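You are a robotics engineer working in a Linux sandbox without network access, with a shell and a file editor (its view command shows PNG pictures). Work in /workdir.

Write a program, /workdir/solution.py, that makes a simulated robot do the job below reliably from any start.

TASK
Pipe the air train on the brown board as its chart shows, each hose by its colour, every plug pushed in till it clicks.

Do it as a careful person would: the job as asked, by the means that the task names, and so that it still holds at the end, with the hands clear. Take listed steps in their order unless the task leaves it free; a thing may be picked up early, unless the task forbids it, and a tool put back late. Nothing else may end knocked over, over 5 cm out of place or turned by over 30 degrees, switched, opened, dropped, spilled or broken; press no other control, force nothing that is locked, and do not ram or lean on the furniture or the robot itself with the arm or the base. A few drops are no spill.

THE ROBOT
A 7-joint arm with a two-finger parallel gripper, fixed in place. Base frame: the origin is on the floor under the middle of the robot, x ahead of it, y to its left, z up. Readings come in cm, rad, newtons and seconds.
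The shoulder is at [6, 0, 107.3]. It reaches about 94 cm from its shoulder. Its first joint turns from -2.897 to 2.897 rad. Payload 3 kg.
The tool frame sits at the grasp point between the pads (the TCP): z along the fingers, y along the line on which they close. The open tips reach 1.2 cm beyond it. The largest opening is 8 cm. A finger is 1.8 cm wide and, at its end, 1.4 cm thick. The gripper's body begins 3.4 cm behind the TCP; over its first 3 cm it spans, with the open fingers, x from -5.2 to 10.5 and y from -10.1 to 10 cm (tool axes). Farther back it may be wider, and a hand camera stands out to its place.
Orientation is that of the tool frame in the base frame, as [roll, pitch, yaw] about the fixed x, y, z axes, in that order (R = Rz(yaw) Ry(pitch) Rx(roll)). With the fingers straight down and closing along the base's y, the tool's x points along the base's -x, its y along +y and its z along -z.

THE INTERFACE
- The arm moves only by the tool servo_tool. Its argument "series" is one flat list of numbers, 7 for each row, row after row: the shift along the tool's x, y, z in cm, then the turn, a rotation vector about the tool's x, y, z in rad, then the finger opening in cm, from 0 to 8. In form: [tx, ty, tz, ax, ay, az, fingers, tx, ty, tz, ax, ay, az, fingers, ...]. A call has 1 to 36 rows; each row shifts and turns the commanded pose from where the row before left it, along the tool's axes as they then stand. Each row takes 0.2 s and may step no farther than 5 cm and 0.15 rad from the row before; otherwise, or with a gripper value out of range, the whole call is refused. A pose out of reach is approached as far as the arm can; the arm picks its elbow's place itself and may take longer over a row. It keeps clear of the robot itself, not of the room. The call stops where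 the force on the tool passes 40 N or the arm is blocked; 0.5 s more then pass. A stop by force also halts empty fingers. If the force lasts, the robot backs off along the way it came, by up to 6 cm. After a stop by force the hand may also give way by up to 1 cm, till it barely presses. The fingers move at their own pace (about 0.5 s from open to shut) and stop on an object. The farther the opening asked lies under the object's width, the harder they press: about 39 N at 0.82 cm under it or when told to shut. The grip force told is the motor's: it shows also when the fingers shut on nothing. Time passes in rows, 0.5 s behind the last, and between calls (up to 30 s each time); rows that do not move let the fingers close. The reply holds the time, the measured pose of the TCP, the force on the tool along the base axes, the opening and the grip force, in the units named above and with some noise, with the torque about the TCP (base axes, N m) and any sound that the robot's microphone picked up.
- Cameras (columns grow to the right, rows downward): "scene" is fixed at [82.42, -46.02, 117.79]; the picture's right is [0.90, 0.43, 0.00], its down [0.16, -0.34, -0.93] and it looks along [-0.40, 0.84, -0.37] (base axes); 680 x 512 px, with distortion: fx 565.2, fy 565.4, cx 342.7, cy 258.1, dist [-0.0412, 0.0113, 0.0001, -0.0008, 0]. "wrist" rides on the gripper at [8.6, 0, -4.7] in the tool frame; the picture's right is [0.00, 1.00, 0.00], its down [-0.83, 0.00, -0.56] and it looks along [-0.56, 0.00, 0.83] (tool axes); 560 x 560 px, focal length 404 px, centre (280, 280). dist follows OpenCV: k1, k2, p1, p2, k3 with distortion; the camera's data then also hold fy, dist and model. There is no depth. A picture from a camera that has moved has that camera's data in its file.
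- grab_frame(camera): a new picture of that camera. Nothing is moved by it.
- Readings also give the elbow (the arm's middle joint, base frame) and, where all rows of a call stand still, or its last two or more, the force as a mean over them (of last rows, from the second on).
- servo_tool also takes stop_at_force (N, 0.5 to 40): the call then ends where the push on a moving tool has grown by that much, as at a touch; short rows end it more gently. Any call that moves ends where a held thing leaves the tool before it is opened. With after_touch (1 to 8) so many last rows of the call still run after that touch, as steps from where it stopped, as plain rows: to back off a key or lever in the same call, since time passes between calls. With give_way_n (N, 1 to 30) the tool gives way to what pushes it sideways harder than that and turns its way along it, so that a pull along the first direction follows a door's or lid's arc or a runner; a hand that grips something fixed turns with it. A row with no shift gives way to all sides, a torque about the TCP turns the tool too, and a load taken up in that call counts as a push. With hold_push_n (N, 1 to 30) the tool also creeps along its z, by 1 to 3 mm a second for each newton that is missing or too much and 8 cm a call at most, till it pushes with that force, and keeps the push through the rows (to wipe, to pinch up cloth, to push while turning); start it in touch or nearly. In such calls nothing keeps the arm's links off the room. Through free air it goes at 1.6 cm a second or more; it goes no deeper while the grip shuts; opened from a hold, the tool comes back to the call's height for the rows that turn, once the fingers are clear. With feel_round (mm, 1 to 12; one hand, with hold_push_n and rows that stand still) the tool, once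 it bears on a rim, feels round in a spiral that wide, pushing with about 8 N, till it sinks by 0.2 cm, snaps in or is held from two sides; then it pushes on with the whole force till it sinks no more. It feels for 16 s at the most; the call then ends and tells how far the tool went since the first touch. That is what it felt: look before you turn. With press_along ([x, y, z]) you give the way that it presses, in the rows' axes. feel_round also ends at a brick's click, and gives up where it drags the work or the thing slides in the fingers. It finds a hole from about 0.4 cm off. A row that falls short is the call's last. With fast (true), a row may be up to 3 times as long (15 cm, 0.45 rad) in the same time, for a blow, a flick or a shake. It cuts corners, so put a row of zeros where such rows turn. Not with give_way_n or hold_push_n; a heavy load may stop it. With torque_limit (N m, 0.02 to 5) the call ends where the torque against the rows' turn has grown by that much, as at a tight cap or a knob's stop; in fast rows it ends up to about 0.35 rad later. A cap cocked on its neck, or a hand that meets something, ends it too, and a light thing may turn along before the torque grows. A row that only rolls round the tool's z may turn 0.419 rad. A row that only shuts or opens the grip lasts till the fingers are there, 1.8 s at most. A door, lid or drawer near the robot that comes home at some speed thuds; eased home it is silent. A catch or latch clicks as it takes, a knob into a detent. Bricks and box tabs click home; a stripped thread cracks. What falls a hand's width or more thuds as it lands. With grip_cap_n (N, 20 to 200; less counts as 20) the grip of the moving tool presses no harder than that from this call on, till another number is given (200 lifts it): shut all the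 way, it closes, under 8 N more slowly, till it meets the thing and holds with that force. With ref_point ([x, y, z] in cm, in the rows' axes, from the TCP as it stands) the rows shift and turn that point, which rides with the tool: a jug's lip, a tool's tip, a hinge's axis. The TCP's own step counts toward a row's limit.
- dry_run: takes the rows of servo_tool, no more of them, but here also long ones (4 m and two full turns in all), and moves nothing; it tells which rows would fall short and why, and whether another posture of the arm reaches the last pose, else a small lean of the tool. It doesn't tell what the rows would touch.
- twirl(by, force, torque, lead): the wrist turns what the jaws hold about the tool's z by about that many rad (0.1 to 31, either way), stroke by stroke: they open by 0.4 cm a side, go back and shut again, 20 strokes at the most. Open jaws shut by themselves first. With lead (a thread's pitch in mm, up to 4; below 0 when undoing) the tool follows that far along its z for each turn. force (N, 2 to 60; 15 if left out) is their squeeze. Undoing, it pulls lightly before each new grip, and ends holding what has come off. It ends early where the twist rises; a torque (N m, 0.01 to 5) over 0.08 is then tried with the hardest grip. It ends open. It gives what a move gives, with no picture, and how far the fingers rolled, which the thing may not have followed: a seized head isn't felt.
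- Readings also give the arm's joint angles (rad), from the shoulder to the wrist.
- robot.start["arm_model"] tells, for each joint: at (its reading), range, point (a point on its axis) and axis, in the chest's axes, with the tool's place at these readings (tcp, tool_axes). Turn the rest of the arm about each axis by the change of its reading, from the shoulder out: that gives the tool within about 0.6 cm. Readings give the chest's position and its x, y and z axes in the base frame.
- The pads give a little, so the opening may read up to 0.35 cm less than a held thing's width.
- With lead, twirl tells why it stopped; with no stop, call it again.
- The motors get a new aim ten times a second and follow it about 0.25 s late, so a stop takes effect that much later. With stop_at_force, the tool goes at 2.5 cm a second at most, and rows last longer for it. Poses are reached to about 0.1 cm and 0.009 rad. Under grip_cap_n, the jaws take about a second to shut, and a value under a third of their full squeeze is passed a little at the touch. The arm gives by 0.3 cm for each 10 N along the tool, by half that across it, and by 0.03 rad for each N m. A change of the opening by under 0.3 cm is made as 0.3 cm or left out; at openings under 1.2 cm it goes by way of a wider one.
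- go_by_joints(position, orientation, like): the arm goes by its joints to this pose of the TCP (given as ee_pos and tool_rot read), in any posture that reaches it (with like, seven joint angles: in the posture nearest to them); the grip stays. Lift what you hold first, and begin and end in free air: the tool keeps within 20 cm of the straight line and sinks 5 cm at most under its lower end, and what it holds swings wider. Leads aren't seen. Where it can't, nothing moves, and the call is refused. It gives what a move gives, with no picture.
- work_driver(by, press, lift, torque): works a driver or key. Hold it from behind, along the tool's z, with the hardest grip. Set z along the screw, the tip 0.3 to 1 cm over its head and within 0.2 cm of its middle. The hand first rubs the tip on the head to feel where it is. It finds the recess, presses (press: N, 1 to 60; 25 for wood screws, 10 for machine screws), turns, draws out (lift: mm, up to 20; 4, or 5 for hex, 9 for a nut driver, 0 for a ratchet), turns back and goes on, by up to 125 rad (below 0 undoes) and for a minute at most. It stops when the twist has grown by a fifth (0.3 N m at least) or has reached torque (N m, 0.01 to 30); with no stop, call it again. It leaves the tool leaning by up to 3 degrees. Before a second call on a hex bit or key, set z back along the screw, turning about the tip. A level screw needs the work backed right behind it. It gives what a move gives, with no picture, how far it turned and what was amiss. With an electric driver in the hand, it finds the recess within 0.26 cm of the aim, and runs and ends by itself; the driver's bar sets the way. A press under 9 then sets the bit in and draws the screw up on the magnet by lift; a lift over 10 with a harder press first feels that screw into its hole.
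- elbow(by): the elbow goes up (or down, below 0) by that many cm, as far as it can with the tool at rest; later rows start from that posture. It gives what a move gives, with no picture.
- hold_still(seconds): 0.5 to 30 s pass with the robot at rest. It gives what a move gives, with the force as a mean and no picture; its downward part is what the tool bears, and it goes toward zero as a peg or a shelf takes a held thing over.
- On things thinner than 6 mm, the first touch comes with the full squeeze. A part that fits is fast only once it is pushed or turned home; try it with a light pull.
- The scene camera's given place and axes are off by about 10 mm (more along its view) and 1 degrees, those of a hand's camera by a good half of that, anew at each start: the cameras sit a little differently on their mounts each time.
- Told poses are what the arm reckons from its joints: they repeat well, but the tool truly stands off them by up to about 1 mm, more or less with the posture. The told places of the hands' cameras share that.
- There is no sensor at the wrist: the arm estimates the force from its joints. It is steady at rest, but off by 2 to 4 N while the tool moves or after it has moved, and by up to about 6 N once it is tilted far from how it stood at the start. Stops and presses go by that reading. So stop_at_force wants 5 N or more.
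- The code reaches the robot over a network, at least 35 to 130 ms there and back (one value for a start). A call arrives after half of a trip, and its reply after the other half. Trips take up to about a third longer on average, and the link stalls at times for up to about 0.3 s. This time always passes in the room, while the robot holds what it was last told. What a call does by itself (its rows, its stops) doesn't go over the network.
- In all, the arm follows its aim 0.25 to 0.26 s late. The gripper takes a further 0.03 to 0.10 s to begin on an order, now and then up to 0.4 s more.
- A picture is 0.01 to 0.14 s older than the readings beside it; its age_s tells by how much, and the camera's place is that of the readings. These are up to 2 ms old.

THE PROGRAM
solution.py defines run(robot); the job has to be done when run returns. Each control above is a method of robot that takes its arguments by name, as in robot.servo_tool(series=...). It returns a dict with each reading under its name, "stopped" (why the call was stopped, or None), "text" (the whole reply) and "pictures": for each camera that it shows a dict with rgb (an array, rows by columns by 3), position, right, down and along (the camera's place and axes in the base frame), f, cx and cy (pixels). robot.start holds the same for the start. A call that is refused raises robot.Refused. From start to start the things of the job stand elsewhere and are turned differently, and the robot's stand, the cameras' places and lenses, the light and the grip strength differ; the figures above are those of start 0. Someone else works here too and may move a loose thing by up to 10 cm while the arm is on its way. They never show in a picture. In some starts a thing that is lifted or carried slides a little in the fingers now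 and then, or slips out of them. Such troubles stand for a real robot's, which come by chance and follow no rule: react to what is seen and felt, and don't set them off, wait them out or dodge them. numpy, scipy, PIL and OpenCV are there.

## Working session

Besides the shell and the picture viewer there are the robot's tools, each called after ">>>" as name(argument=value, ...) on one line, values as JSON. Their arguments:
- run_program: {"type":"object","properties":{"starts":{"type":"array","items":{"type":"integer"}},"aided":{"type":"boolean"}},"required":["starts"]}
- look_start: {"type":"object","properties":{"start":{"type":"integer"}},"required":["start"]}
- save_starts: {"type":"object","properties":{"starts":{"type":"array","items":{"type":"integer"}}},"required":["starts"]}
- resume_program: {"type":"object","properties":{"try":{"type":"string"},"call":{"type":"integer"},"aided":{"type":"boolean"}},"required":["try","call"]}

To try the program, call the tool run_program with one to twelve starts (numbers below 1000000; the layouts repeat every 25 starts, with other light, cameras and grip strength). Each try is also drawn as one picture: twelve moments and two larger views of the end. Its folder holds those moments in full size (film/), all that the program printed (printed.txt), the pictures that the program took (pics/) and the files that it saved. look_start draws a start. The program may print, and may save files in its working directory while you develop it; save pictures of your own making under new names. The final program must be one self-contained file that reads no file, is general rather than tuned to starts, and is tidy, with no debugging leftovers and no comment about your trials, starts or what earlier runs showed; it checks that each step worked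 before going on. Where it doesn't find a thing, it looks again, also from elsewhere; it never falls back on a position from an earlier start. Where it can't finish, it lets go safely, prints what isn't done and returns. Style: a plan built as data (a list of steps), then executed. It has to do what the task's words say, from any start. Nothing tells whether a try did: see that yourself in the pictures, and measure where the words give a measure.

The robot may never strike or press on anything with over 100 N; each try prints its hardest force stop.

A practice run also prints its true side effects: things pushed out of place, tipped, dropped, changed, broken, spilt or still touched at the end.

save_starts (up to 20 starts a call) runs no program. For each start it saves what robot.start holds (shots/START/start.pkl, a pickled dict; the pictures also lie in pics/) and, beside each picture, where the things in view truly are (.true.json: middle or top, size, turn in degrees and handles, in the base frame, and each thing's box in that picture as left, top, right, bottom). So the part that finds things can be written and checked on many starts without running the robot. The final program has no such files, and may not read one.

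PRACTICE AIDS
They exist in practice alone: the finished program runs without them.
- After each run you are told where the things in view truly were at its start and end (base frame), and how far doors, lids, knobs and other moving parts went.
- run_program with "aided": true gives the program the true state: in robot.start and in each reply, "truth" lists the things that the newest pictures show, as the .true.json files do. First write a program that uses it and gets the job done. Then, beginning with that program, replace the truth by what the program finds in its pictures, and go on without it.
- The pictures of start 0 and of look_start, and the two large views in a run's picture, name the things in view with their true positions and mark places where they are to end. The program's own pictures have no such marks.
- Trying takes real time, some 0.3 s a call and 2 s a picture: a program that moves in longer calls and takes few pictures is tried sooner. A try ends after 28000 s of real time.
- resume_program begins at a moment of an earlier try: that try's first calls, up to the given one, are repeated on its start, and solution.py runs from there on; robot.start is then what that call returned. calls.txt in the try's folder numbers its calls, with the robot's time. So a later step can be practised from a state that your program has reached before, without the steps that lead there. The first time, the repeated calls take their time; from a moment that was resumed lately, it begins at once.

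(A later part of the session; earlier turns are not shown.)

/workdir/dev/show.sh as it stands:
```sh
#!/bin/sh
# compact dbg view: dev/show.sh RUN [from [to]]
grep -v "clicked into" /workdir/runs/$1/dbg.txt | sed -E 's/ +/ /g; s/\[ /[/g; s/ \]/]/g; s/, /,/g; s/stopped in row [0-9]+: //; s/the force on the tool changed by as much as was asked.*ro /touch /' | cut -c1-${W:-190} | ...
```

```bash
cd /workdir; cat dev/src/i_choose.py
```

```text
# ---------------------------------------------------------------- choosing how to take and where to put

# A place to take a hose by: which end is wanted, and how far along the hose it is from that end's plug.
Handle = namedtuple("Handle", "point axis radius wanted arc")
# A plug to take: how the jaws are skewed on it, the grasp, where it goes, and how its other end will hang (or None).
Pick = namedtuple("Pick", "plug skew grasp socket yaw hang")
SLIDE_HEIGHT = 4.0
# Where a held plug's tip waits, from its socket.
WAITING = np.array([0.0, -8.5, 2.5])


class Planner(Watcher):
    def __init__(self, robot):
        super().__init__(robot)
        self.missed, self.awkward = [], []

    def placements(self, colour, held, hang):
        """Sockets and headings for the held plug that leave the hand room, each with a cost, the best first."""
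        free, obstacles, hand, options = self.free_sockets(colour), self.obstacles(), np.vstack([PALM, finger_points(2.0)]), []
        hoses = np.vstack([PUMP_OUTLET + [[-1, 0, 3], [-3, 0, 4]],
                           *(line for other, line in self.arm.arches.items() if other != colour)])
        for socket, yaw in product(free, np.radians(np.arange(-80, 81, 10))):
            pose = upright(held, yaw, seat(socket).tip)
            brushed = gap((hoses - pose.p) @ pose.R, [*PALM_BOXES, WRIST_BOX]) < HOSE_RADIUS
            cost = abs(yaw) + 0.06 * brushed.sum() + 40 * max(0.0, 0.25 - gap(placed(hand, *pose), obstacles).min())
            if hang is not None:
                cost += hanging_cost(socket, free[1 - free.index(socket)], yaw, hang)
                cost += 4 * sum(np.linalg.norm((hanging_place(socket, yaw, hang) - x)[:2]) < 2.5 for x in self.awkward)
            options.append((cost, socket, yaw))
        return sorted(options)

    def placement(self, colour, held, hang):
        """The best of them that the arm reaches with ease: its cost, socket and heading."""
        best = (99.0, None, 0.0)
        for cost, socket, yaw in self.placements(colour, held, hang):
            if cost >= best[0]:
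                break
            ease = min(max(map(self.arm.kinematics.margin, self.arm.postures(upright(held, yaw, tip))), default=-99)
                       for tip in (seat(socket).tip, SOCKETS[socket] + WAITING))
            best = min(best, (cost + 10 * max(0.0, 0.4 - ease), socket, yaw))
        return best

    def onward_costs(self, colour):
        """For each loose end, how much worse it is to seat it first than the other one."""
        ends = self.ends[colour]
        if self.anchor(colour) is not None or not ends[0].plug:
            return np.zeros(len(ends))
        hangs = [end.hang for end in ends] + [np.array([-np.sign(ends[0].hang[0]) * HANG_ASIDE, 0, -HANG_LOWER])]
        costs = np.array([self.placement(colour, HELD, hang)[0] for hang in hangs[:2]])
        return (costs - costs.min())[:len(ends)]

    def choose_pick(self, colour, leeway):
        """The best slanted grasp on a loose plug, or None."""
        obstacles, balls, options = self.obstacles(), balls_of(sum(self.ends.values(), [])), []
        for end, onward in zip(self.ends[colour], self.onward_costs(colour)):
            if not end.plug or onward > leeway:
                continue
            around = apart_from(balls, end.plug.at(2.4), end.plug.axis)
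            for (way, cost), skew, slant, opening in product(
                    ways_onto(end.plug.axis), (0, 8, -8, 16, -16, 24, -24), (45, 49, 40, 54, 35, 59), (3.4, 2.4)):
                cost += onward + abs(skew) / 8 + abs(slant - 45) / 6 + 0.6 * (opening < 3)
                if opening > 2.1 + 0.035 * abs(skew):
                    options.append((cost, end, around, way, skew, np.radians(slant), opening))
        best = None
        for cost, end, around, way, skew, slant, opening in sorted(options, key=lambda option: option[0]):
            if best and cost > best[0]:
                break
            plug = skewed(end.plug, way, skew)
            grasp = plug_grasp(plug, way, slant, opening)
            # A plug that hangs swings away as soon as the gripper's body touches its hose.
            pushes = max(0.0, 0.35 * (plug.axis[2] < -0.5) - grasp.hose_room(end.line[:12]))
            if pushes > 0.45 or not self.arm.kinematics.may_reach(grasp.pose) or any(map(grasp.resembles, self.missed)):
                continue
            if (room := grasp.room(obstacles)) < 0.25 or (clutter := grasp.clutter(around)) > 0.5:
                continue
            cost += 4 * clutter + 8 * pushes + 3 * max(0.0, 0.9 - room)
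            if (not best or cost < best[0]) and self.arm.entries(grasp.before, grasp.pose):
                best = cost, end, skew, grasp, plug.moved(inverse(grasp.pose))
        if not best:
            return None
        _, end, skew, grasp, held = best
        hang = end.hang if self.anchor(colour) is None else None
        return Pick(end.plug, skew, grasp, *self.placement(colour, held, hang)[1:], hang)

    def suits(self, plug):
        """Whether a plug that lay about so could be grasped slantwise, with some leeway."""
        level = Plug(np.r_[plug.tip[:2], 0.72], unit(plug.axis * [1, 1, 0]))
        grasps = [plug_grasp(skewed(level, UP, skew), -UP) for skew in (0, -20, 20)]
        return (all(self.arm.kinematics.may_reach(grasp.before, 3.5) for grasp in grasps)
                and grasps[0].room(SOLIDS[:-1]) > 1.4 and all(self.arm.postures(grasp.pose) for grasp in grasps))

    def resting_pose(self, hang):
        """A pose in which the hand lays a hose down before the board, so that both its plugs can be grasped."""
        others = balls_of(sum(self.ends.values(), []))[:, :3]
        places = []
        for s, sign in product(range(0, 45, 5), (1, -1)):
            plugs = [Plug(np.array([s, -13 + sign * share * hang[0], 1.1]), np.array([sign, 0, 0.0])) for share in (-0.4, 0.4)]
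            crowding = (np.abs(others - plugs[0].at(10))[:, 0] < 15).sum()
            places.append((crowding + abs(s - 20) + 30 * sum(not self.suits(plug) for plug in plugs), plugs[0]))
        return plug_grasp(min(places, key=lambda place: place[0])[1], -UP).pose

    def handles(self, colour):
        """Places to take the hose by, each with a cost."""
        ends, loose, flat, out = self.ends[colour], self.anchor(colour) is None, lies_flat(self.ends[colour]), []
        for wanted, onward in zip(ends, self.onward_costs(colour)):
            for end in ends:
                if end.plug:
                    arc = -2 if end is wanted else HOSE_LENGTH + 2
                    out.append((onward + 3 * (not flat) + 5 * (arc > 0),
                                Handle(end.plug.at(2.7), end.plug.axis, 0.72, wanted, arc)))
            first = 0 if wanted.plug or not loose else max(0, HOSE_LENGTH - len(wanted.line)) // 2
            for k in range(2, min(len(wanted.line) - 2, HOSE_LENGTH if loose else 13)):
                point, axis, arc = wanted.line[k], unit(wanted.line[k - 1] - wanted.line[k + 1]), first + k
                if point[2] < 1.0:
                    point, axis = np.r_[point[:2], HOSE_RADIUS], unit(axis * [1, 1, 0])
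                near_plug, near_middle = 1.5 + arc / 4 + 3 * (loose and not flat), 3 + abs(arc - HOSE_LENGTH / 2) / 2
                out.append((onward + min(near_plug, near_middle, 7), Handle(point, axis, HOSE_RADIUS, wanted, arc)))
        return [(cost, handle) for cost, handle in out if handle.point[2] > 0]

    def handle_grasps(self, colour, tried):
        """Grasps on the hose or a plug by which it can be moved, the best first."""
        obstacles, balls, queue = self.obstacles(), balls_of(sum(self.ends.values(), [])), []
        for (cost, handle), skew, slant, camera in product(
                self.handles(colour), (0, 20, -20), np.radians([0, 25, -25, 48, -48]), (1, -1)):
            cost += abs(slant) * 2 + abs(skew) / 12 + 2 * sum(np.linalg.norm(handle.point - x) < 2.5 for x in tried)
            way = ways_onto(handle.axis)[0][0]
            depth = 1.2 * np.cos(slant) + 0.9 * abs(np.sin(slant)) - min(0.8, handle.point[2] - 0.06)
            axis, opening = turn(way * np.radians(skew)) @ handle.axis, 2 * handle.radius + 1.3 + 0.03 * abs(skew)
            queue.append((cost, len(queue), False, handle, (axis, way, slant, depth, opening, camera)))
        heapq.heapify(queue)
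        while queue:
            cost, rank, checked, handle, grasp = heapq.heappop(queue)
            if checked:
                if self.arm.entries(grasp.before, grasp.pose):
                    yield handle, grasp
                continue
            grasp = grasp_at(handle.point, *grasp)
            if self.arm.kinematics.may_reach(grasp.before) and grasp.room(obstacles) > 0.5:
                cost += 5 * grasp.clutter(apart_from(balls, handle.point, handle.axis))
                heapq.heappush(queue, (cost, rank, True, handle, grasp))

    def level_moves(self, colour, points, heavy, pivot):
        """Turns about pivot and shifts that leave the points clear of the board, the heavy ones well on the table."""
        rest = balls_of(sum((ends for other, ends in self.ends.items() if other != colour), []))
        rest = cKDTree(np.vstack([rest[:, :2], [999, 999]]))
        shifts, anchor, options = lattice((-45, 45, -33, 15, 0, 0), 1.5), self.anchor(colour), []
        for angle in np.radians(np.arange(-180, 180, 12)):
            moved = (pivot + shifts[:, None] + (points - pivot) @ turn(UP * angle).T) * [1, 1, 0]
            inland = np.min([moved[..., 0] - TABLE_TOP[0], TABLE_TOP[1] - moved[..., 0], moved[..., 1] - TABLE_TOP[2]], 0)
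            fine = (gap(moved, [BOARD, CHART_STAND]).min(1) > 1.0) & (inland > np.where(heavy, 3.5, -7)).all(1)
            if anchor is not None:
                fine &= np.abs(np.linalg.norm(pivot + shifts - anchor, axis=1) - 19) < 6
            crowding = np.maximum(0, 3.5 - rest.query(moved[fine, :, :2], distance_upper_bound=4)[0]) * (1 + 3 * heavy)
            costs = np.linalg.norm(moved[fine] - points * [1, 1, 0], axis=2).mean(1) + 3 * abs(angle) + 8 * crowding.mean(1)
            costs += (np.maximum(0, np.where(heavy, 6, 1) - inland[fine]) * np.where(heavy, 1.6, 0.6)).max(1)
            options += [(cost, angle, shift) for cost, shift in zip(costs, shifts[fine])]
        return [option[1:] for option in sorted(options, key=lambda option: option[0])]

    def ways_over_table(self, colour, handle, grasp):
        """For a hose that lies flat: key poses that slide it, or lift it and lay it down, where it suits."""
        ends, wanted = self.ends[colour], handle.wanted
        plugs = [end.plug.at(back) for end in ends if end.plug for back in (1.0, 3.0)]
        line = wanted.line[:HOSE_LENGTH if self.anchor(colour) is None else 8:3]
        points = np.vstack([*plugs, line])
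        plug = wanted.plug or Plug(wanted.line[0], unit(wanted.line[0] - wanted.line[2]))
        beside = [plug.at(2.4) - end.plug.at(2.4) for end in ends if end.plug and end is not wanted and handle.arc < 9]
        for angle, shift in self.level_moves(colour, points, np.arange(len(points)) < len(plugs), handle.point)[:4000]:
            motion = sliding(handle.point, angle, shift)
            step = plug.moved(motion).at(2.4) - plug.at(2.4)
            if np.linalg.norm(step) < 4 or any(np.linalg.norm(x) < 3.6 and step @ unit(x) < 3 for x in beside):
                continue
            if not self.suits(plug.moved(motion)):
                continue
            goal = compose(motion, grasp.pose)
            if abs(handle.arc - HOSE_LENGTH / 2) < 10 and self.anchor(colour) is None:
                trail = 0.6 * motion.R @ (wanted.line[[0, -1]].mean(0) - handle.point) * [1, 1, 0]
                height = (HOSE_LENGTH / 2 + abs(handle.arc - HOSE_LENGTH / 2) + 5) * UP
                yield [Pose(grasp.pose.p + height, grasp.pose.R), Pose(goal.p + trail + height, goal.R),
                       Pose(goal.p + 2 * UP, goal.R), goal]
                continue
            motions = [sliding(handle.point, angle * share, shift * share) for share in np.linspace(0, 1, 5)]
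            if min(gap(placed(points * [1, 1, 0], *x), BOARD).min() for x in motions[2:]) > -0.1:
                yield [Pose(x.p + SLIDE_HEIGHT * UP, x.R) for x in (compose(x, grasp.pose) for x in motions)] + [goal]

    def ways_to_table(self, colour, handle, grasp):
        """For a hose that lies draped: key poses that lift it off and lay it down on a wide free place."""
        height = HOSE_LENGTH / 2 + abs(handle.arc - HOSE_LENGTH / 2) + 5 if self.anchor(colour) is None else 9
        disc = np.array([handle.point + radius * heading(yaw) for radius in (5, 11) for yaw in np.arange(8) * np.pi / 4])
        moves = self.level_moves(colour, disc, np.ones(len(disc), bool), handle.point)
        top = Pose(np.r_[grasp.pose.p[:2], height + 11], grasp.pose.R)
        for shift, yaw in product([shift for angle, shift in moves if abs(angle) < 0.01][:40:4], np.arange(4) * np.pi / 2):
            goal = Pose(np.r_[(handle.point + shift)[:2], 2.0], frame(-UP, heading(yaw)))
            yield [top, Pose(goal.p + (height + 9) * UP, goal.R), Pose(goal.p + 3 * UP, goal.R), goal]

    def choose_move(self, colour, tried):
        """A handle, a grasp on it, and the key poses that take the hose to a better place."""
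        ways = self.ways_over_table if lies_flat(self.ends[colour]) else self.ways_to_table
        for handle, grasp in islice(self.handle_grasps(colour, tried), 10):
            for way in islice(ways(colour, handle, grasp), 25):
                if all(Grasp(pose, -UP, grasp.opening).room(SOLIDS) > 0.4 and self.arm.postures(pose) for pose in way[::-1]):
                    return handle, grasp, way
        raise Trouble(f"the hand can't bring the {colour} hose to a better place")
```

```bash
cd /workdir; cat dev/src/j_work.py; cat dev/wrap.py
```

```text
# ---------------------------------------------------------------- handling

# Tilts of a plug that sticks in its socket, in degrees: about the jaws' line and across it.
ROCKING = [(3, 0), (-3, 0), (0, 2.5), (0, -2.5), (6, 0), (-6, 0), (9, 0), (-9, 0)]


class Job(Planner):
    """Takes the plugs and seats them. Its way_back holds the poses by which a held hose can be put down."""

    def __init__(self, robot):
        super().__init__(robot)
        self.picks, self.way_back = {}, ()

    def reach_for(self, grasp, onward):
        """Brings the open hand before a grasp, in the posture from which it best goes on through those poses."""
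        arm = self.arm
        lasts = arm.postures(onward[-1])[:4]
        if not lasts:
            raise NoWay("the arm can't reach where the hose is to go")
        arm.grip(grasp.opening)
        postures = sorted(arm.entries(grasp.before, grasp.pose)[:8],
                          key=lambda q: arm.paths(q, [grasp.before, *onward], lasts)[0][1])
        for posture in postures:
            with suppress(NoWay):
                return arm.travel(grasp.before, postures=[posture])
        raise NoWay("the arm can't get to the hose")

    def close_on(self, grasp, least, most):
        """Moves in and shuts the fingers. A grasp that fails is not chosen again."""
        arm = self.arm
        self.missed.append(grasp)
        arm.line([Pose(grasp.pose.p - 1.5 * grasp.approach, grasp.pose.R)], stop_at_force=12)
        arm.line([grasp.pose], step=0.3, stop_at_force=12)
        if np.linalg.norm(arm.pose.p - grasp.pose.p) > 0.45:
            raise Trouble("the open hand stopped short of its grasp")
        arm.grip(0.0)
        if not least < arm.width < most:
            raise Trouble(f"the fingers closed to {arm.width:.2f} cm")
        self.missed = []

    def let_go(self, opening, way):
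        """Opens the fingers and draws the hand back."""
        self.arm.grip(opening)
        self.way_back = ()
        self.arm.line([Pose(self.arm.pose.p - 6 * way, self.arm.pose.R)], step=1.0)

    def move_hose(self, colour, tried):
        """Brings a hose whose plugs can't be grasped slantwise to a better place."""
        arm = self.arm
        handle, grasp, way = self.choose_move(colour, tried)
        tried.append(handle.point)
        self.reach_for(grasp, way[:-1])
        if misfit([arm.view()], colour, handle.point[None])[0] > 0.6:
            raise Trouble(f"the {colour} hose is no longer where it was")
        self.close_on(grasp, 0.25, 2 * handle.radius + 0.4)
        self.way_back = (way[0], grasp.pose)
        arm.travel(way[-2], [way[:-2]], hose=colour)
        arm.line([Pose(way[-1].p + 0.1 * UP, way[-1].R)], step=0.5, stop_at_force=10)
        self.ends[colour] = [end.moved(compose(way[-1], inverse(grasp.pose))) for end in self.ends[colour]]
        self.let_go(grasp.opening, unit(way[-1].R[:, 2] - UP * (way[-1].p[2] < 3)))

    def carry_ways(self, grasp, plug, goal):
        """Lists of key poses that take a grasped plug upright and toward the goal, ever farther from the units."""
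        hangs = plug.axis[2] < -0.7
        first = Pose(grasp.pose.p + (1.7 * UP if hangs else -4 * grasp.way), grasp.pose.R)
        facing = grasp.way if hangs else -plug.axis
        R = upright(plug.moved(inverse(grasp.pose)), np.arctan2(-facing[0], facing[1]), UP).R
        s, d, z = first.p
        before_board = np.clip(s, BOARD[0] - 12, BOARD[1] + 12)
        for front, higher in [(-8.5, 0), (-11.5, 0), (-14.5, 0), (-14.5, 6), (-18, 0), (-18, 10)][1 - hangs:]:
            height = max(goal.p[2], z) + higher
            place = np.array([s, np.clip(d, min(front, -14.5), front) if s == before_board or d < front else d, height])
            yield [first, *[Pose(np.r_[place[:2], z], first.R)] * int(hangs), Pose(place, R),
                   *[Pose(np.array([before_board, front, height]), R)] * int(s != before_board),
                   Pose(np.array([goal.p[0], min(goal.p[1], front), height]), goal.R)]

    def in_hand(self, colour, view, expected):
        """The held plug in the tool's axes. Along the line of sight, only a large change is believed."""
        to_tool = inverse(view.tool)

        def prior(plug):
            plug = plug.moved(to_tool)
            return [plug.at(2.6)[1] / 0.4, *(plug.axis - expected.axis) / 0.03]

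        guess = expected.moved(view.tool)
        tips = guess.tip + np.outer(np.linspace(-1.5, 2.0, 36), guess.axis)
        slid = Plug(tips[likeness([view], colour, tips, np.tile(guess.axis, (36, 1))).argmax()], guess.axis)
        plug, _ = max((fit_plug([view], colour, x, prior) for x in (guess, slid)), key=lambda fit: fit[1])
        held, ray = plug.moved(to_tool), unit(plug.tip - view.camera.p) @ view.tool.R
        if likeness([view], colour, *plug) < 0.55 or not 2.85 < held.tip @ held.axis < 4.5:
            raise Trouble(f"the {colour} plug doesn't sit right in the fingers")
        deeper = (held.tip - expected.tip) @ ray
        if abs(deeper) < 0.7:
            held = Plug(held.tip - deeper * ray, unit([expected.axis[0], held.axis[1] / 2, expected.axis[2]]))
        return held

    def unplug(self, colour):
        """Takes the hose's one seated plug out again and lays the hose on the table, to begin anew."""
        arm, pick = self.arm, self.picks[colour]
        self.awkward.append(hanging_place(pick.socket, pick.yaw, pick.hang))
        grasp, down = plug_grasp(seat(pick.socket), heading(pick.yaw), SLANT, 2.2), self.resting_pose(pick.hang)
        lifted = [Pose(grasp.pose.p + height * UP, grasp.pose.R) for height in (0.5, 1, 1.5, 12)]
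        way = (Pose(lifted[-1].p - [0, 13, 0], grasp.pose.R), Pose(down.p + 14 * UP, down.R), Pose(down.p + 3 * UP, down.R))
        self.reach_for(grasp, [lifted[-1], *way])
        self.close_on(grasp, 1.2, 1.7)
        self.note_out(colour, pick.socket)
        arm.line(lifted, step=1.0)
        self.way_back = (*way, down)
        self.put_back()
        self.ends[colour] = [End(None, down.p[None])]

    def prepare(self, colour):
        """Finds a plug of the hose to take, and moves the hose if need be. Returns the pick and the views."""
        tried = []
        while True:
            views = self.locate(colour)
            if pick := self.choose_pick(colour, 3.2 + 2.5 * len(tried)):
                return pick, views
            if len(tried) == 4:
                raise Trouble(f"no plug of the {colour} hose can be grasped")
            if self.seated & set(CHART[colour]):
                self.unplug(colour)
            else:
                self.move_hose(colour, tried)

    def take(self, colour, pick, views):
        """Takes the plug and holds it upright before its socket. Returns how it is held."""
        arm, grasp = self.arm, pick.grasp
        if not pick.socket:
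            raise Trouble(f"the arm can't reach a socket of the {colour} hose")
        plug = skewed(pick.plug, grasp.way, pick.skew)
        held = plug.moved(inverse(grasp.pose))
        goal = upright(held, pick.yaw, SOCKETS[pick.socket] + WAITING)
        self.reach_for(grasp, next(self.carry_ways(grasp, plug, goal)) + [goal])
        view = arm.view()
        if likeness([view], colour, *pick.plug) < 0.55:
            raise Trouble(f"the {colour} plug is no longer where it was")
        plug = skewed(fit_plug(views + [view], colour, pick.plug)[0], grasp.way, pick.skew)
        grasp = plug_grasp(plug, grasp.way, np.arcsin(held.axis[2]), grasp.opening)
        self.close_on(grasp, 1.2, 1.7)
        held = self.in_hand(colour, arm.view(), plug.moved(inverse(arm.pose)))
        ways = list(self.carry_ways(grasp, plug, goal))
        self.way_back = (*ways[0][-2::-1], Pose(grasp.pose.p + 0.3 * UP, grasp.pose.R))
        arm.line(ways[0][:1], step=1.0)
        arm.travel(goal, [way[1:] for way in ways], load=[held.tip], hose=colour)
        return self.in_hand(colour, arm.view(), held)

    def push_home(self, colour, held, socket, yaw):
        """Brings the pin over the hole, finds it, and pushes till the plug clicks."""
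        arm, face = self.arm, SOCKETS[socket]

        def depth():
            return face[2] - held.moved(arm.pose).tip[2]

        def press(rows, force, **options):
            arm.servo(rows, hold_push_n=force, press_along=(-UP @ arm.pose.R).tolist(), **options)
            if arm.width < 1.1:
                raise Trouble(f"the {colour} plug left the fingers")
            return arm.heard("snap")

        if not arm.line([upright(held, yaw, face + shift) for shift in ([0, -4, 1.5], [0, 0, 1.2])], step=1.0):
            raise Trouble(f"the way to {socket} was blocked ({arm.reading['stopped']})")
        held = self.in_hand(colour, arm.view(), held)
        for _ in range(2):
            arm.line([upright(held, yaw, face + 0.3 * UP)], step=0.5)
        arm.line([upright(held, yaw, face - 0.7 * UP)], step=0.12, stop_at_force=8)
        clicked = False
        for wide in (4, 9):
            if depth() < 0.25:
                clicked = press([np.zeros(6)] * 4, 12, feel_round=wide)
                arm.line([upright(held, yaw, held.moved(arm.pose).tip)])
        if depth() < 0.25:
            raise Trouble(f"the pin doesn't find the hole of {socket}")
        clicked, tilt = clicked or press([np.zeros(6)] * 6, 24), np.zeros(3)
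        for pitch, roll in ROCKING:
            if clicked:
                break
            rock = np.radians(pitch * np.array([0, 1, 0]) + roll * np.cross(held.axis, [0, 1, 0])) - tilt
            count, tilt = int(np.ceil(np.linalg.norm(rock) / 0.012)), tilt + rock
            clicked = press([np.r_[0, 0, 0, rock / count]] * count + [np.zeros(6)] * 2, 28, ref_point=held.at(0.6).tolist())
        if not clicked:
            raise Trouble(f"the {colour} plug doesn't click in {socket}")

    def plug_in(self, colour):
        """Takes one plug of the hose and seats it."""
        pick, views = self.prepare(colour)
        self.push_home(colour, self.take(colour, pick, views), pick.socket, pick.yaw)
        self.note_in(colour, pick.socket, None if pick.hang is None else hanging_place(pick.socket, pick.yaw, pick.hang))
        self.picks[colour] = pick
        self.let_go(2.1, heading(pick.yaw) - 0.4 * UP)
        print(f"{colour} plug clicked into {pick.socket}")

    def pipe(self, colour):
        for _ in range(4):
            if self.free_sockets(colour):
                self.plug_in(colour)
        if self.free_sockets(colour):
            raise Trouble("its second plug stays out of the hand's reach")

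    def inspect(self, colour):
        """Looks at the hose's plugs, and seats any that has come out."""
        self.pipe(colour)
        middle = np.mean([SOCKETS[socket] for socket in CHART[colour]], axis=0)
        self.confirm(colour, self.look_round(middle + 2 * UP, FROM_FRONT, 30))

    def put_back(self):
        """Puts down what the hand holds, if anything, and clears the hand."""
        arm = self.arm
        if self.way_back and arm.width > 0.25:
            with suppress(Trouble):
                if 9 < arm.pose.p[2] < 19 and gap(arm.pose.p * [1, 1, 0], BOARD) < 0.1:
                    arm.line([Pose(arm.pose.p + shift, arm.pose.R) for shift in ([0, 0, 2.5], [0, -9, 3])], step=0.7)
                arm.travel(self.way_back[-2], [self.way_back[:-2]], hose="any")
                arm.line(self.way_back[-1:], step=0.7, stop_at_force=10)
        if arm.opening < 8:
            self.let_go(min(8.0, max(arm.opening, arm.width + 1.2)), arm.pose.R[:, 2])

    def park(self):
        self.arm.grip(8.0)
        self.arm.travel(Pose(np.array([18, -22, 34.0]), frame(-UP, -heading(0))))


# ---------------------------------------------------------------- the plan

Step = namedtuple("Step", "name action arguments tries")


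def execute(job, plan):
    """Runs the steps in order, each till it works or its tries are used up. Returns those that never worked."""
    failed = []
    for step in plan:
        for _ in range(step.tries):
            try:
                step.action(job, *step.arguments)
                break
            except Trouble as trouble:
                print(f"{step.name}: {trouble}")
                job.put_back()
        else:
            failed.append(step)
    return failed


def run(robot):
    job = Job(robot)
    survey = [Step("find the board", Job.find_board, (), 2),
              Step("measure the board", Job.measure_board, (), 2),
              Step("find the hoses", Job.find_hoses, (), 2)]
    if not any(execute(job, [step]) for step in survey):
        order = job.order()
        execute(job, [*(Step(f"pipe the {colour} hose", Job.pipe, (colour,), 5) for colour in order),
                      *(Step(f"check the {colour} hose", Job.inspect, (colour,), 3) for colour in order),
                      Step("draw the hand clear", Job.park, (), 2)])
    missing = [f"{colour} in {socket}" for colour in CHART for socket in job.free_sockets(colour)]
    print("not done: " + ", ".join(missing) if missing else "all nine plugs are in")


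# ======== development wrapper (not part of the final program)
import pickle as _pk, time as _tm, traceback as _tb, builtins as _bi
np.set_printoptions(precision=2, suppress=True, linewidth=200)
_LOG = {'views': [], 'events': [], 'joints': []}
_OUT = open('dbg.txt', 'w')
_S = {}
def dbg(*a):
    _bi.print('[%4.0f #%d v%d]' % (_S['arm'].reading['clock'] if 'arm' in _S else 0, _S.get('n', 0), len(_LOG['views'])), *a, file=_OUT); _OUT.flush()
def print(*a):
    dbg('>>', *a); _S.setdefault('said', []).append(' '.join(map(str, a)))
class _Spy:
    def __init__(s, r): s._r = r; s.start = r.start; s.Refused = r.Refused
    def __getattr__(s, name):
        f = getattr(s._r, name)
        def g(**kw):
            q0 = _S.get('q')
            try: rep = f(**kw)
            except s.Refused as e:
                _LOG['joints'].append((q0, kw, None)); dbg('   refused', name, str(e)[:40], np.array(q0 or 0), np.array(kw.get('like', 0))); raise
            _S['n'] = _S.get('n', 0) + 1; _S['q'] = rep.get('joint angles', q0)
            if name == 'go_by_joints':
                _LOG['joints'].append((q0, kw, _S['q']))
                if np.abs(np.array(_S['q']) - kw['like']).max() > 0.3: dbg('   other posture', np.array(kw['like']), np.array(_S['q']))
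            if rep.get('truth'): _S['truth'] = rep['truth']
            h = [l for l in rep['text'].split('\n') if l.startswith('heard')]
            st = rep.get('stopped') or ''
            if (h and h != ['heard: snap']) or (st and 'sank and bears' not in st and not ('as much as was asked' in st and _S.get('ins'))): dbg('   !', name, h, st[:110], rep.get('force'), 'w', rep.get('opening'))
            return rep
        return g
def _wrap(cls, name, after, before=None):
    f = getattr(cls, name)
    def g(self, *a, **k):
        if before: before(self, a)
        t = _tm.process_time(); r = f(self, *a, **k); after(self, r, a, _tm.process_time() - t); return r
    setattr(cls, name, g)
def _tr(colour):
    o = _S['arm'].origin
    return [(o.R.T @ (np.array(t['centre']) - o.p)).round(1).tolist() for t in _S.get('truth', []) if t['name'] == colour + ' hose plug']
def _state(job): return dict(seated=set(job.seated), ends={c: [(e.plug and tuple(e.plug), e.line) for e in es] for c, es in job.ends.items()}, hanging=dict(job.hanging), arches=dict(job.arm.arches), under=set(job.under), awkward=list(job.awkward), picks={c: (p.socket, p.yaw, p.hang) for c, p in job.picks.items()}, origin=tuple(job.arm.origin), mount=tuple(job.arm.mount), offsets=[tuple(x) for x in job.arm.camera_offsets[-5:]], n=_S.get('n'), v=len(_LOG['views']), q=job.arm.joints, opening=job.arm.opening, reading={k: job.arm.reading[k] for k in ('ee_pos', 'tool_rot', 'joint angles', 'opening')})
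def _v(s, v, a, t):
    _S['arm'] = s; v.index = len(_LOG['views']); _LOG['views'].append(dict(camera=tuple(v.camera), tool=tuple(v.tool), opening=v.opening, origin=tuple(s.origin), truth=_S.get('truth'), f=v.focal))
_wrap(Arm, 'view', _v)
_wrap(Job, 'measure_board', lambda s, r, a, t: dbg('board', s.arm.origin.p, 'shoulder', s.arm.kinematics.shoulder, 'mount', s.arm.mount.p))
def _e(e): return (e.plug and (e.plug.at(2.4).round(1).tolist(), e.plug.axis.round(2).tolist()), len(e.line), e.plug and abs(e.plug.axis[2]) < 0.5 and e.hang[::2].round(1).tolist())
def _sg(s, r, a, t): _LOG['events'].append(('sight', a[0], [v.index for v in a[1]], a[2], _state(s)))
_wrap(Job, 'sight', _sg)
def _lo(s, r, a, t):
    _LOG['events'].append(('located', a[0], [v.index for v in r], _state(s)))
    es = s.ends[a[0]]; tr = _tr(a[0])
    err = [round(float(min([np.linalg.norm(e.plug.at(2.4) - x) for x in tr], default=-1)), 1) for e in es if e.plug]
    dbg('located', a[0], [v.index for v in r], *map(_e, es), 'err', err, *(['truth', tr] if len(err) < len(s.free_sockets(a[0])) or max(err) > 0.35 else []))
_wrap(Job, 'locate', _lo, lambda s, a: _LOG['events'].append(('locate', a[0], _state(s))))
_wrap(Job, 'find_hoses', lambda s, r, a, t: dbg('survey', {c: [(bool(e.plug), len(e.line)) for e in es] for c, es in s.ends.items()}, s.under))
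def _pk_(s, r, a, t):
    if r: dbg(' pick', r.plug.at(2.4), 'way', r.grasp.way, 'skew', r.skew, 'slant %.0f' % np.degrees(np.arcsin(skewed(r.plug, r.grasp.way, r.skew).axis @ r.grasp.pose.R[:, 2])), r.grasp.opening, 'room %.1f' % r.grasp.room(s.obstacles()), 'hose %.2f' % min(r.grasp.hose_room(e.line[:12]) for e in s.ends[a[0]]), r.socket, '%.0f' % np.degrees(r.yaw), r.hang if r.hang is not None else '', '%.0fs' % t)
_wrap(Job, 'choose_pick', _pk_)
_wrap(Job, 'unplug', lambda s, r, a, t: dbg(' laid down', s.arm.pose.p), lambda s, a: dbg(' UNPLUG'))
_wrap(Job, 'choose_move', lambda s, r, a, t: dbg(' MOVE arc', r[0].arc, r[0].point, 'z', r[1].pose.R[:, 2], 'by', r[2][-1].p - r[1].pose.p, 'turn %.0f' % np.degrees(Rot.from_matrix(r[2][-1].R @ r[1].pose.R.T).as_rotvec()[2]), 'top %.0f' % max(x.p[2] for x in r[2]), '%.0fs' % t))
def _ih(s, r, a, t):
    _LOG['events'].append(('held', a[0], a[1].index, tuple(a[2]), tuple(r)))
    d = r.tip - a[2].tip
    if np.linalg.norm(d) > 0.2: dbg('   held', r.tip, 'change', d, 'th %.1f' % np.degrees(np.arctan2(r.axis[2], r.axis[0])), 'w', s.arm.width)
_wrap(Job, 'in_hand', _ih)
def _tk(s, r, a, t): _S['ins'] = (r, a[1].socket, a[1].yaw); _S['tips'] = []
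_wrap(Job, 'take', _tk)
def _sv(s, r, a, t):
    if _S.get('ins') and s.opening == 0:
        held = Plug(*[e for e in _LOG['events'] if e[0] == 'held'][-1][4]); p = held.moved(s.pose); x = p.tip - SOCKETS[_S['ins'][1]]
        if x[2] < 0.15: _S['tips'].append(x)
    elif s.opening and _S.get('ins'):
        r = _S['ins']; T = _S['tips']; _S['ins'] = None
        dbg('  into', r[1], 'depths', np.array([-x[2] for x in T]), 'off', T and np.array([T[-1] @ heading(r[2] - np.pi / 2), T[-1] @ heading(r[2])]))
_wrap(Arm, 'servo', _sv)
def _st(s, r, a, t):
    if r is not True and r is not np.True_ and (r is not None or len(s.seated) == 9): dbg('   stands?', a[0], a[1], r, [v.index for v in a[2]])
_wrap(Job, 'stands', _st)
_run = run
def run(robot):
    _LOG['start'] = {k: v for k, v in robot.start.items() if k not in ('pictures', 'truth')}
    try: _run(_Spy(robot))
    except Exception: dbg(_tb.format_exc()); _S.setdefault('said', []).append('CRASH ' + _tb.format_exc()[-300:])
    _pk.dump(_LOG, open('log.pkl', 'wb'))
    _bi.print(' | '.join(x for x in _S.get('said', []) if 'clicked into' not in x)[-300:])
```

```bash
cd /workdir; W=230 dev/show.sh 022_start4 | grep -v refused | head -90
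```

```text
[36 #30 v9] board [31.83 47.09 74.04] shoulder [15.03 -51.59 33.26] mount [-0.06 0.51 0.88]
[73 #58 v17] survey {'red': [(True,38),(True,38)],'yellow': [(True,38),(True,38)],'green': [(True,38),(True,38)],'blue': [(True,38),(True,38)],'black': [(True,38)]} {('green','blue')}
[104 #68 v20] located red [17,18,19] (([4.1,-16.0,0.7],[0.9,-0.42,-0.04]),38,[4.6,-5.7]) (([6.9,-12.0,0.7],[0.91,-0.42,-0.04]),38,[-7.3,-6.8]) err [0.2,0.2]
[104 #68 v20] MOVE arc 20 [-12.84 -8.11 0.32] z [0. 0. -1.] by [-6. -16.5 0.] turn 60 top 26 2s
[151 #94 v24] located red [21,22,23] (([-8.5,-7.5,0.7],[0.65,0.76,0.0]),38,[4.4,-4.0]) err [0.2] truth [[-8.4,-7.7,0.7],[-17.1,-17.9,-20.3]]
[151 #94 v24] pick [-8.52 -7.54 0.73] way [0. 0. -1.] skew 0 slant 45 3.4 room 0.6 hose 0.25 FOAM IN -40 [4.38 0. -4.] 0s
[165 #102 v25] ! servo_tool [] touch [0.4,0.2,0.9] w 3.42
[167 #102 v25] >> pipe the red hose: the open hand stopped short of its grasp
[185 #116 v28] located red [25,26,27] (([-8.5,-7.6,0.6],[0.65,0.76,0.01]),38,[5.5,-4.0]) err [0.2] truth [[-8.4,-7.7,0.7],[-17.1,-17.9,-20.3]]
[185 #116 v28] pick [-8.55 -7.57 0.64] way [0.01 0.01 -1.] skew -16 slant 45 3.4 room 0.6 hose 0.59 FOAM IN -40 [5.52 0. -4.] 1s
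[204 #126 v30] held [1.69 0.08 2.91] change [-0.31 0.14 -0.25] th 44.6 w 1.4
[262 #155 v32] into FOAM IN depths [0.13 0.69 0.69 0.72 0.77 0.87 0.95 0.98 1.06 1.52] off [0.14 0.18]
[288 #172 v35] located red [32,33,34] (([32.0,-5.1,5.6],[-0.19,-0.46,-0.87]),38,np.False_) err [0.4] truth [[25.8,-0.2,12.1],[32.1,-5.4,5.8]]
[288 #172 v35] pick [32.01 -5.06 5.62] way [-0.1 0.89 -0.45] skew 0 slant 40 3.4 room 1.3 hose 0.58 FLOW OUT -10 0s
[328 #200 v39] into FLOW OUT depths [0.35 1.37] off [-0.06 -0.05]
[358 #222 v45] located yellow [42,43,44] (([16.6,-14.1,0.7],[-0.96,-0.26,-0.03]),38,[-5.2,-5.2]) (([16.0,-9.3,0.8],[-0.97,-0.25,-0.03]),38,[6.5,-7.3]) err [0.2,0.2]
[358 #222 v45] pick [16.59 -14.08 0.71] way [-0. 0.11 -0.99] skew 16 slant 45 3.4 room 1.1 hose 1.01 FOAM OUT 50 [-5.22 0. -5.2] 1s
[454 #262 v49] >> pipe the yellow hose: the yellow plug doesn't click in FOAM OUT
[472 #270 v49] into FOAM OUT depths [-0.06 0.25 0.26 0.35 0.63 1.05 1.26 1.43 1.68 1.93 2.07 1.87 9.74] off [-20.54 2.88]
[493 #286 v52] located yellow [49,50,51] (([16.4,-8.6,0.7],[-0.99,-0.13,-0.03]),38,[6.5,-6.7]) (([17.0,-13.4,1.0],[-0.95,-0.02,-0.32]),38,[-6.8,-7.9]) err [0.2,0.3]
[493 #286 v52] pick [17.04 -13.44 1.01] way [0.31 0.21 -0.93] skew 0 slant 45 3.4 room 0.9 hose 1.83 FOAM OUT 50 [-6.78 0. -7.88] 0s
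[563 #323 v56] into FOAM OUT depths [0.13 0.77 0.77 1.4] off [-0.09 -0.35]
[584 #339 v59] located yellow [56,57,58] (([22.3,-4.4,3.5],[0.31,-0.08,-0.95]),38,np.False_) err [0.1]
[584 #339 v59] pick [22.34 -4.36 3.48] way [0.02 1. -0.08] skew 0 slant 45 3.4 room 1.3 hose 0.63 TRAP IN 10 0s
[623 #366 v63] into TRAP IN depths [0.1 0.84 0.83 1.36] off [-0.09 -0.17]
[639 #379 v66] located blue [63,64,65] (([49.1,-13.8,0.7],[-0.36,-0.93,-0.03]),38,[-6.4,-4.9]) (([44.9,-10.9,0.7],[-0.38,-0.92,0.03]),38,[6.0,-6.7]) err [0.2,0.3]
[639 #379 v66] pick [49.08 -13.83 0.74] way [0.01 0.03 -1.] skew 0 slant 45 3.4 room 1.1 hose 0.62 DRYER OUT 30 [-6.37 0. -4.86] 1s
[683 #408 v70] into DRYER OUT depths [-0.01 0.78 0.77 1.33] off [-0.16 -0.18]
[736 #443 v79] located blue [76,77,78] (([21.5,-5.3,2.4],[-0.18,-0.32,-0.93]),10,np.False_) err [0.2]
[736 #443 v79] pick [21.46 -5.31 2.42] way [0.04 0.94 -0.33] skew 0 slant 40 3.4 room 0.7 hose 0.46 FLOW IN -10 0s
[783 #472 v83] into FLOW IN depths [0.16 0.76 0.76 1.42] off [-0.01 -0.11]
[838 #515 v95] located green [92,93,94] (([16.4,-3.4,10.1],[0.86,-0.21,-0.47]),36,[8.5,-12.0]) err [0.2] truth [[3.3,-10.7,1.8],[16.5,-3.6,10.1]]
[838 #515 v95] pick [16.45 -3.43 10.05] way [-0.4 0.31 -0.86] skew 0 slant 45 2.4 room 0.4 hose 0.14 METER IN 0 [8.5 0. -12.] 1s
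[885 #544 v99] into METER IN depths [0.46 1.36] off [0.09 0.06]
[923 #574 v108] located green [105,106,107] (([33.6,6.2,2.1],[-0.21,-0.28,-0.94]),38,np.False_) err [0.3]
[923 #574 v108] UNPLUG
[946 #584 v108] ! servo_tool ['heard: pop'] [0.3,-0.2,-0.8] w 1.48
[963 #593 v108] laid down [47.61 -9.55 6.27]
[975 #603 v111] located green [108,109,110] (([42.0,-9.3,0.8],[-0.86,0.52,-0.02]),38,[-8.5,-10.8]) (([43.7,0.8,0.8],[-0.79,0.62,-0.0]),38,[7.2,-4.6]) err [0.3,0.2]
[975 #603 v111] pick [42.05 -9.29 0.79] way [0.02 -0.01 -1.] skew 0 slant 45 3.4 room 1.2 hose 0.48 METER IN 50 [-8.5 0. -10.77] 0s
[1005 #622 v113] other posture [-0.75 -0.03 1.01 2.49 -0.66 0.77 2.02] [-0.35 -0.01 0.61 2.48 -0.68 0.78 2.03]
[1045 #645 v115] into METER IN depths [-0.07 0.5 0.49 0.71 0.86 1.26 1.71] off [-0.15 -0.39]
[1065 #661 v118] located green [115,116,117] (([31.3,-10.2,2.2],[0.26,-0.41,-0.87]),17,np.False_) err [0.2]
[1065 #661 v118] pick [31.31 -10.21 2.17] way [0.12 0.91 -0.4] skew 0 slant 40 3.4 room 1.4 hose 0.45 TRAP OUT 0 0s
[1083 #672 v120] held [2.01 -0.15 2.74] change [-0.05 -0.22 -0.04] th 39.9 w 1.48
[1106 #689 v122] into TRAP OUT depths [-0.06 0.81 0.8 1.33] off [-0.03 -0.17]
[1137 #712 v128] located black [125,126,127] (([-23.3,-14.2,0.7],[-0.12,-0.99,0.02]),38,[8.5,-5.7]) err [0.2]
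[1137 #712 v128] pick [-23.31 -14.24 0.71] way [0.1 -0.04 -0.99] skew 0 slant 45 3.4 room 1.0 hose 0.56 DRYER IN -20 0s
[1204 #753 v132] into DRYER IN depths [0.02 0.73 0.71 0.86 0.96 1.49] off [0.04 -0.1]
[1251 #780 v134] other posture [-0.06 0.01 0.91 2.18 -0.18 1.77 0.13] [0.28 0.01 0.57 2.18 -0.18 1.77 0.14]
[1260 #785 v135] stands? red FLOW OUT False [132,133,134]
[1260 #785 v135] >> check the red hose: the red plug doesn't stand in FLOW OUT
[1273 #795 v138] located red [135,136,137] (([3.8,0.0,10.2],[-0.06,-0.04,-1.0]),38,np.False_) err [0.5] truth [[25.7,-0.2,12.1],[3.9,-0.2,10.6]]
[1273 #795 v138] pick [3.76 0.02 10.16] way [0.1 0.99 -0.04] skew 0 slant 45 2.4 room 0.4 hose 0.45 FLOW OUT 0 1s
[1290 #807 v140] ! servo_tool ['heard: pop'] [-0.5,0.7,-1.2] w 1.48
[1299 #814 v142] >> check the red hose: the red plug doesn't sit right in the fingers
[1308 #819 v142] into FLOW OUT depths [1.29] off [-0.07 -0.06]
[1353 #850 v151] located red [148,149,150] (([3.6,0.1,9.9],[-0.14,0.03,-0.99]),19,np.False_) err [1.4] truth [[25.7,-0.2,12.1],[3.9,-0.2,11.2]]
[1353 #850 v151] UNPLUG
[1353 #850 v151] Traceback (most recent call last):
 File "solution.py",line 1730,in run
 try: _run(_Spy(robot))
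 ~~~~^^^^^^^^^^^^^
 File "solution.py",line 1644,in run
 execute(job,[*(Step(f"pipe the {colour} hose",Job.pipe,(colour,),5) for colour in order),
 ~~~~~~~^^^^^^^^^^^^^^^^^^^^^^^^^^^^^^^^^^^^^^^^^^^^^^^^^^^^^^^^^^^^^^^^^^^^^^^^^^^^^^^^^^^^^^
 *(Step(f"check the {colour} hose",Job.inspect,(colour,),3) for colour in order),
 ^^^^^^^^^^^^^^^^^^^^^^^^^^^^^^^^^^^^^^^^^^^^^^^^^^^^^^^^^^^^^^^^^^^^^^^^^^^^^^^^^^^
 Step("draw the hand clear",Job.park,(),2)])
 ^^^^^^^^^^^^^^^^^^^^^^^^^^^^^^^^^^^^^^^^^^^^^^
 File "solution.py",line 1627,in execute
 step.action(job,*step.arguments)
 ~~~~~~~~~~~^^^^^^^^^^^^^^^^^^^^^^
 File "solution.py",line 1595,in inspect
 self.pipe(colour)
 ~~~~~~~~~^^^^^^^^
 File "solution.py",line 1589,in pipe
 self.plug_in(colour)
 ~~~~~~~~~~~~^^^^^^^^
 File "solution.py",line 1579,in plug_in
 pick,views = self.prepare(colour)
 ~~~~~~~~~~~~^^^^^^^^
 File "solution.py",line 1515,in prepare
 self.unplug(colour)
 ~~~~~~~~~~~^^^^^^^^
 File "solution.py",line 1684,in g
 t = _tm.process_time(); r = f(self,*a,**k); after(self,r,a,_tm.process_time() - t); return r
 ~^^^^^^^^^^^^^^^
 File "solution.py",line 1493,in unplug
 self.awkward.append(hanging_place(pick.socket,pick.yaw,pick.hang))
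```

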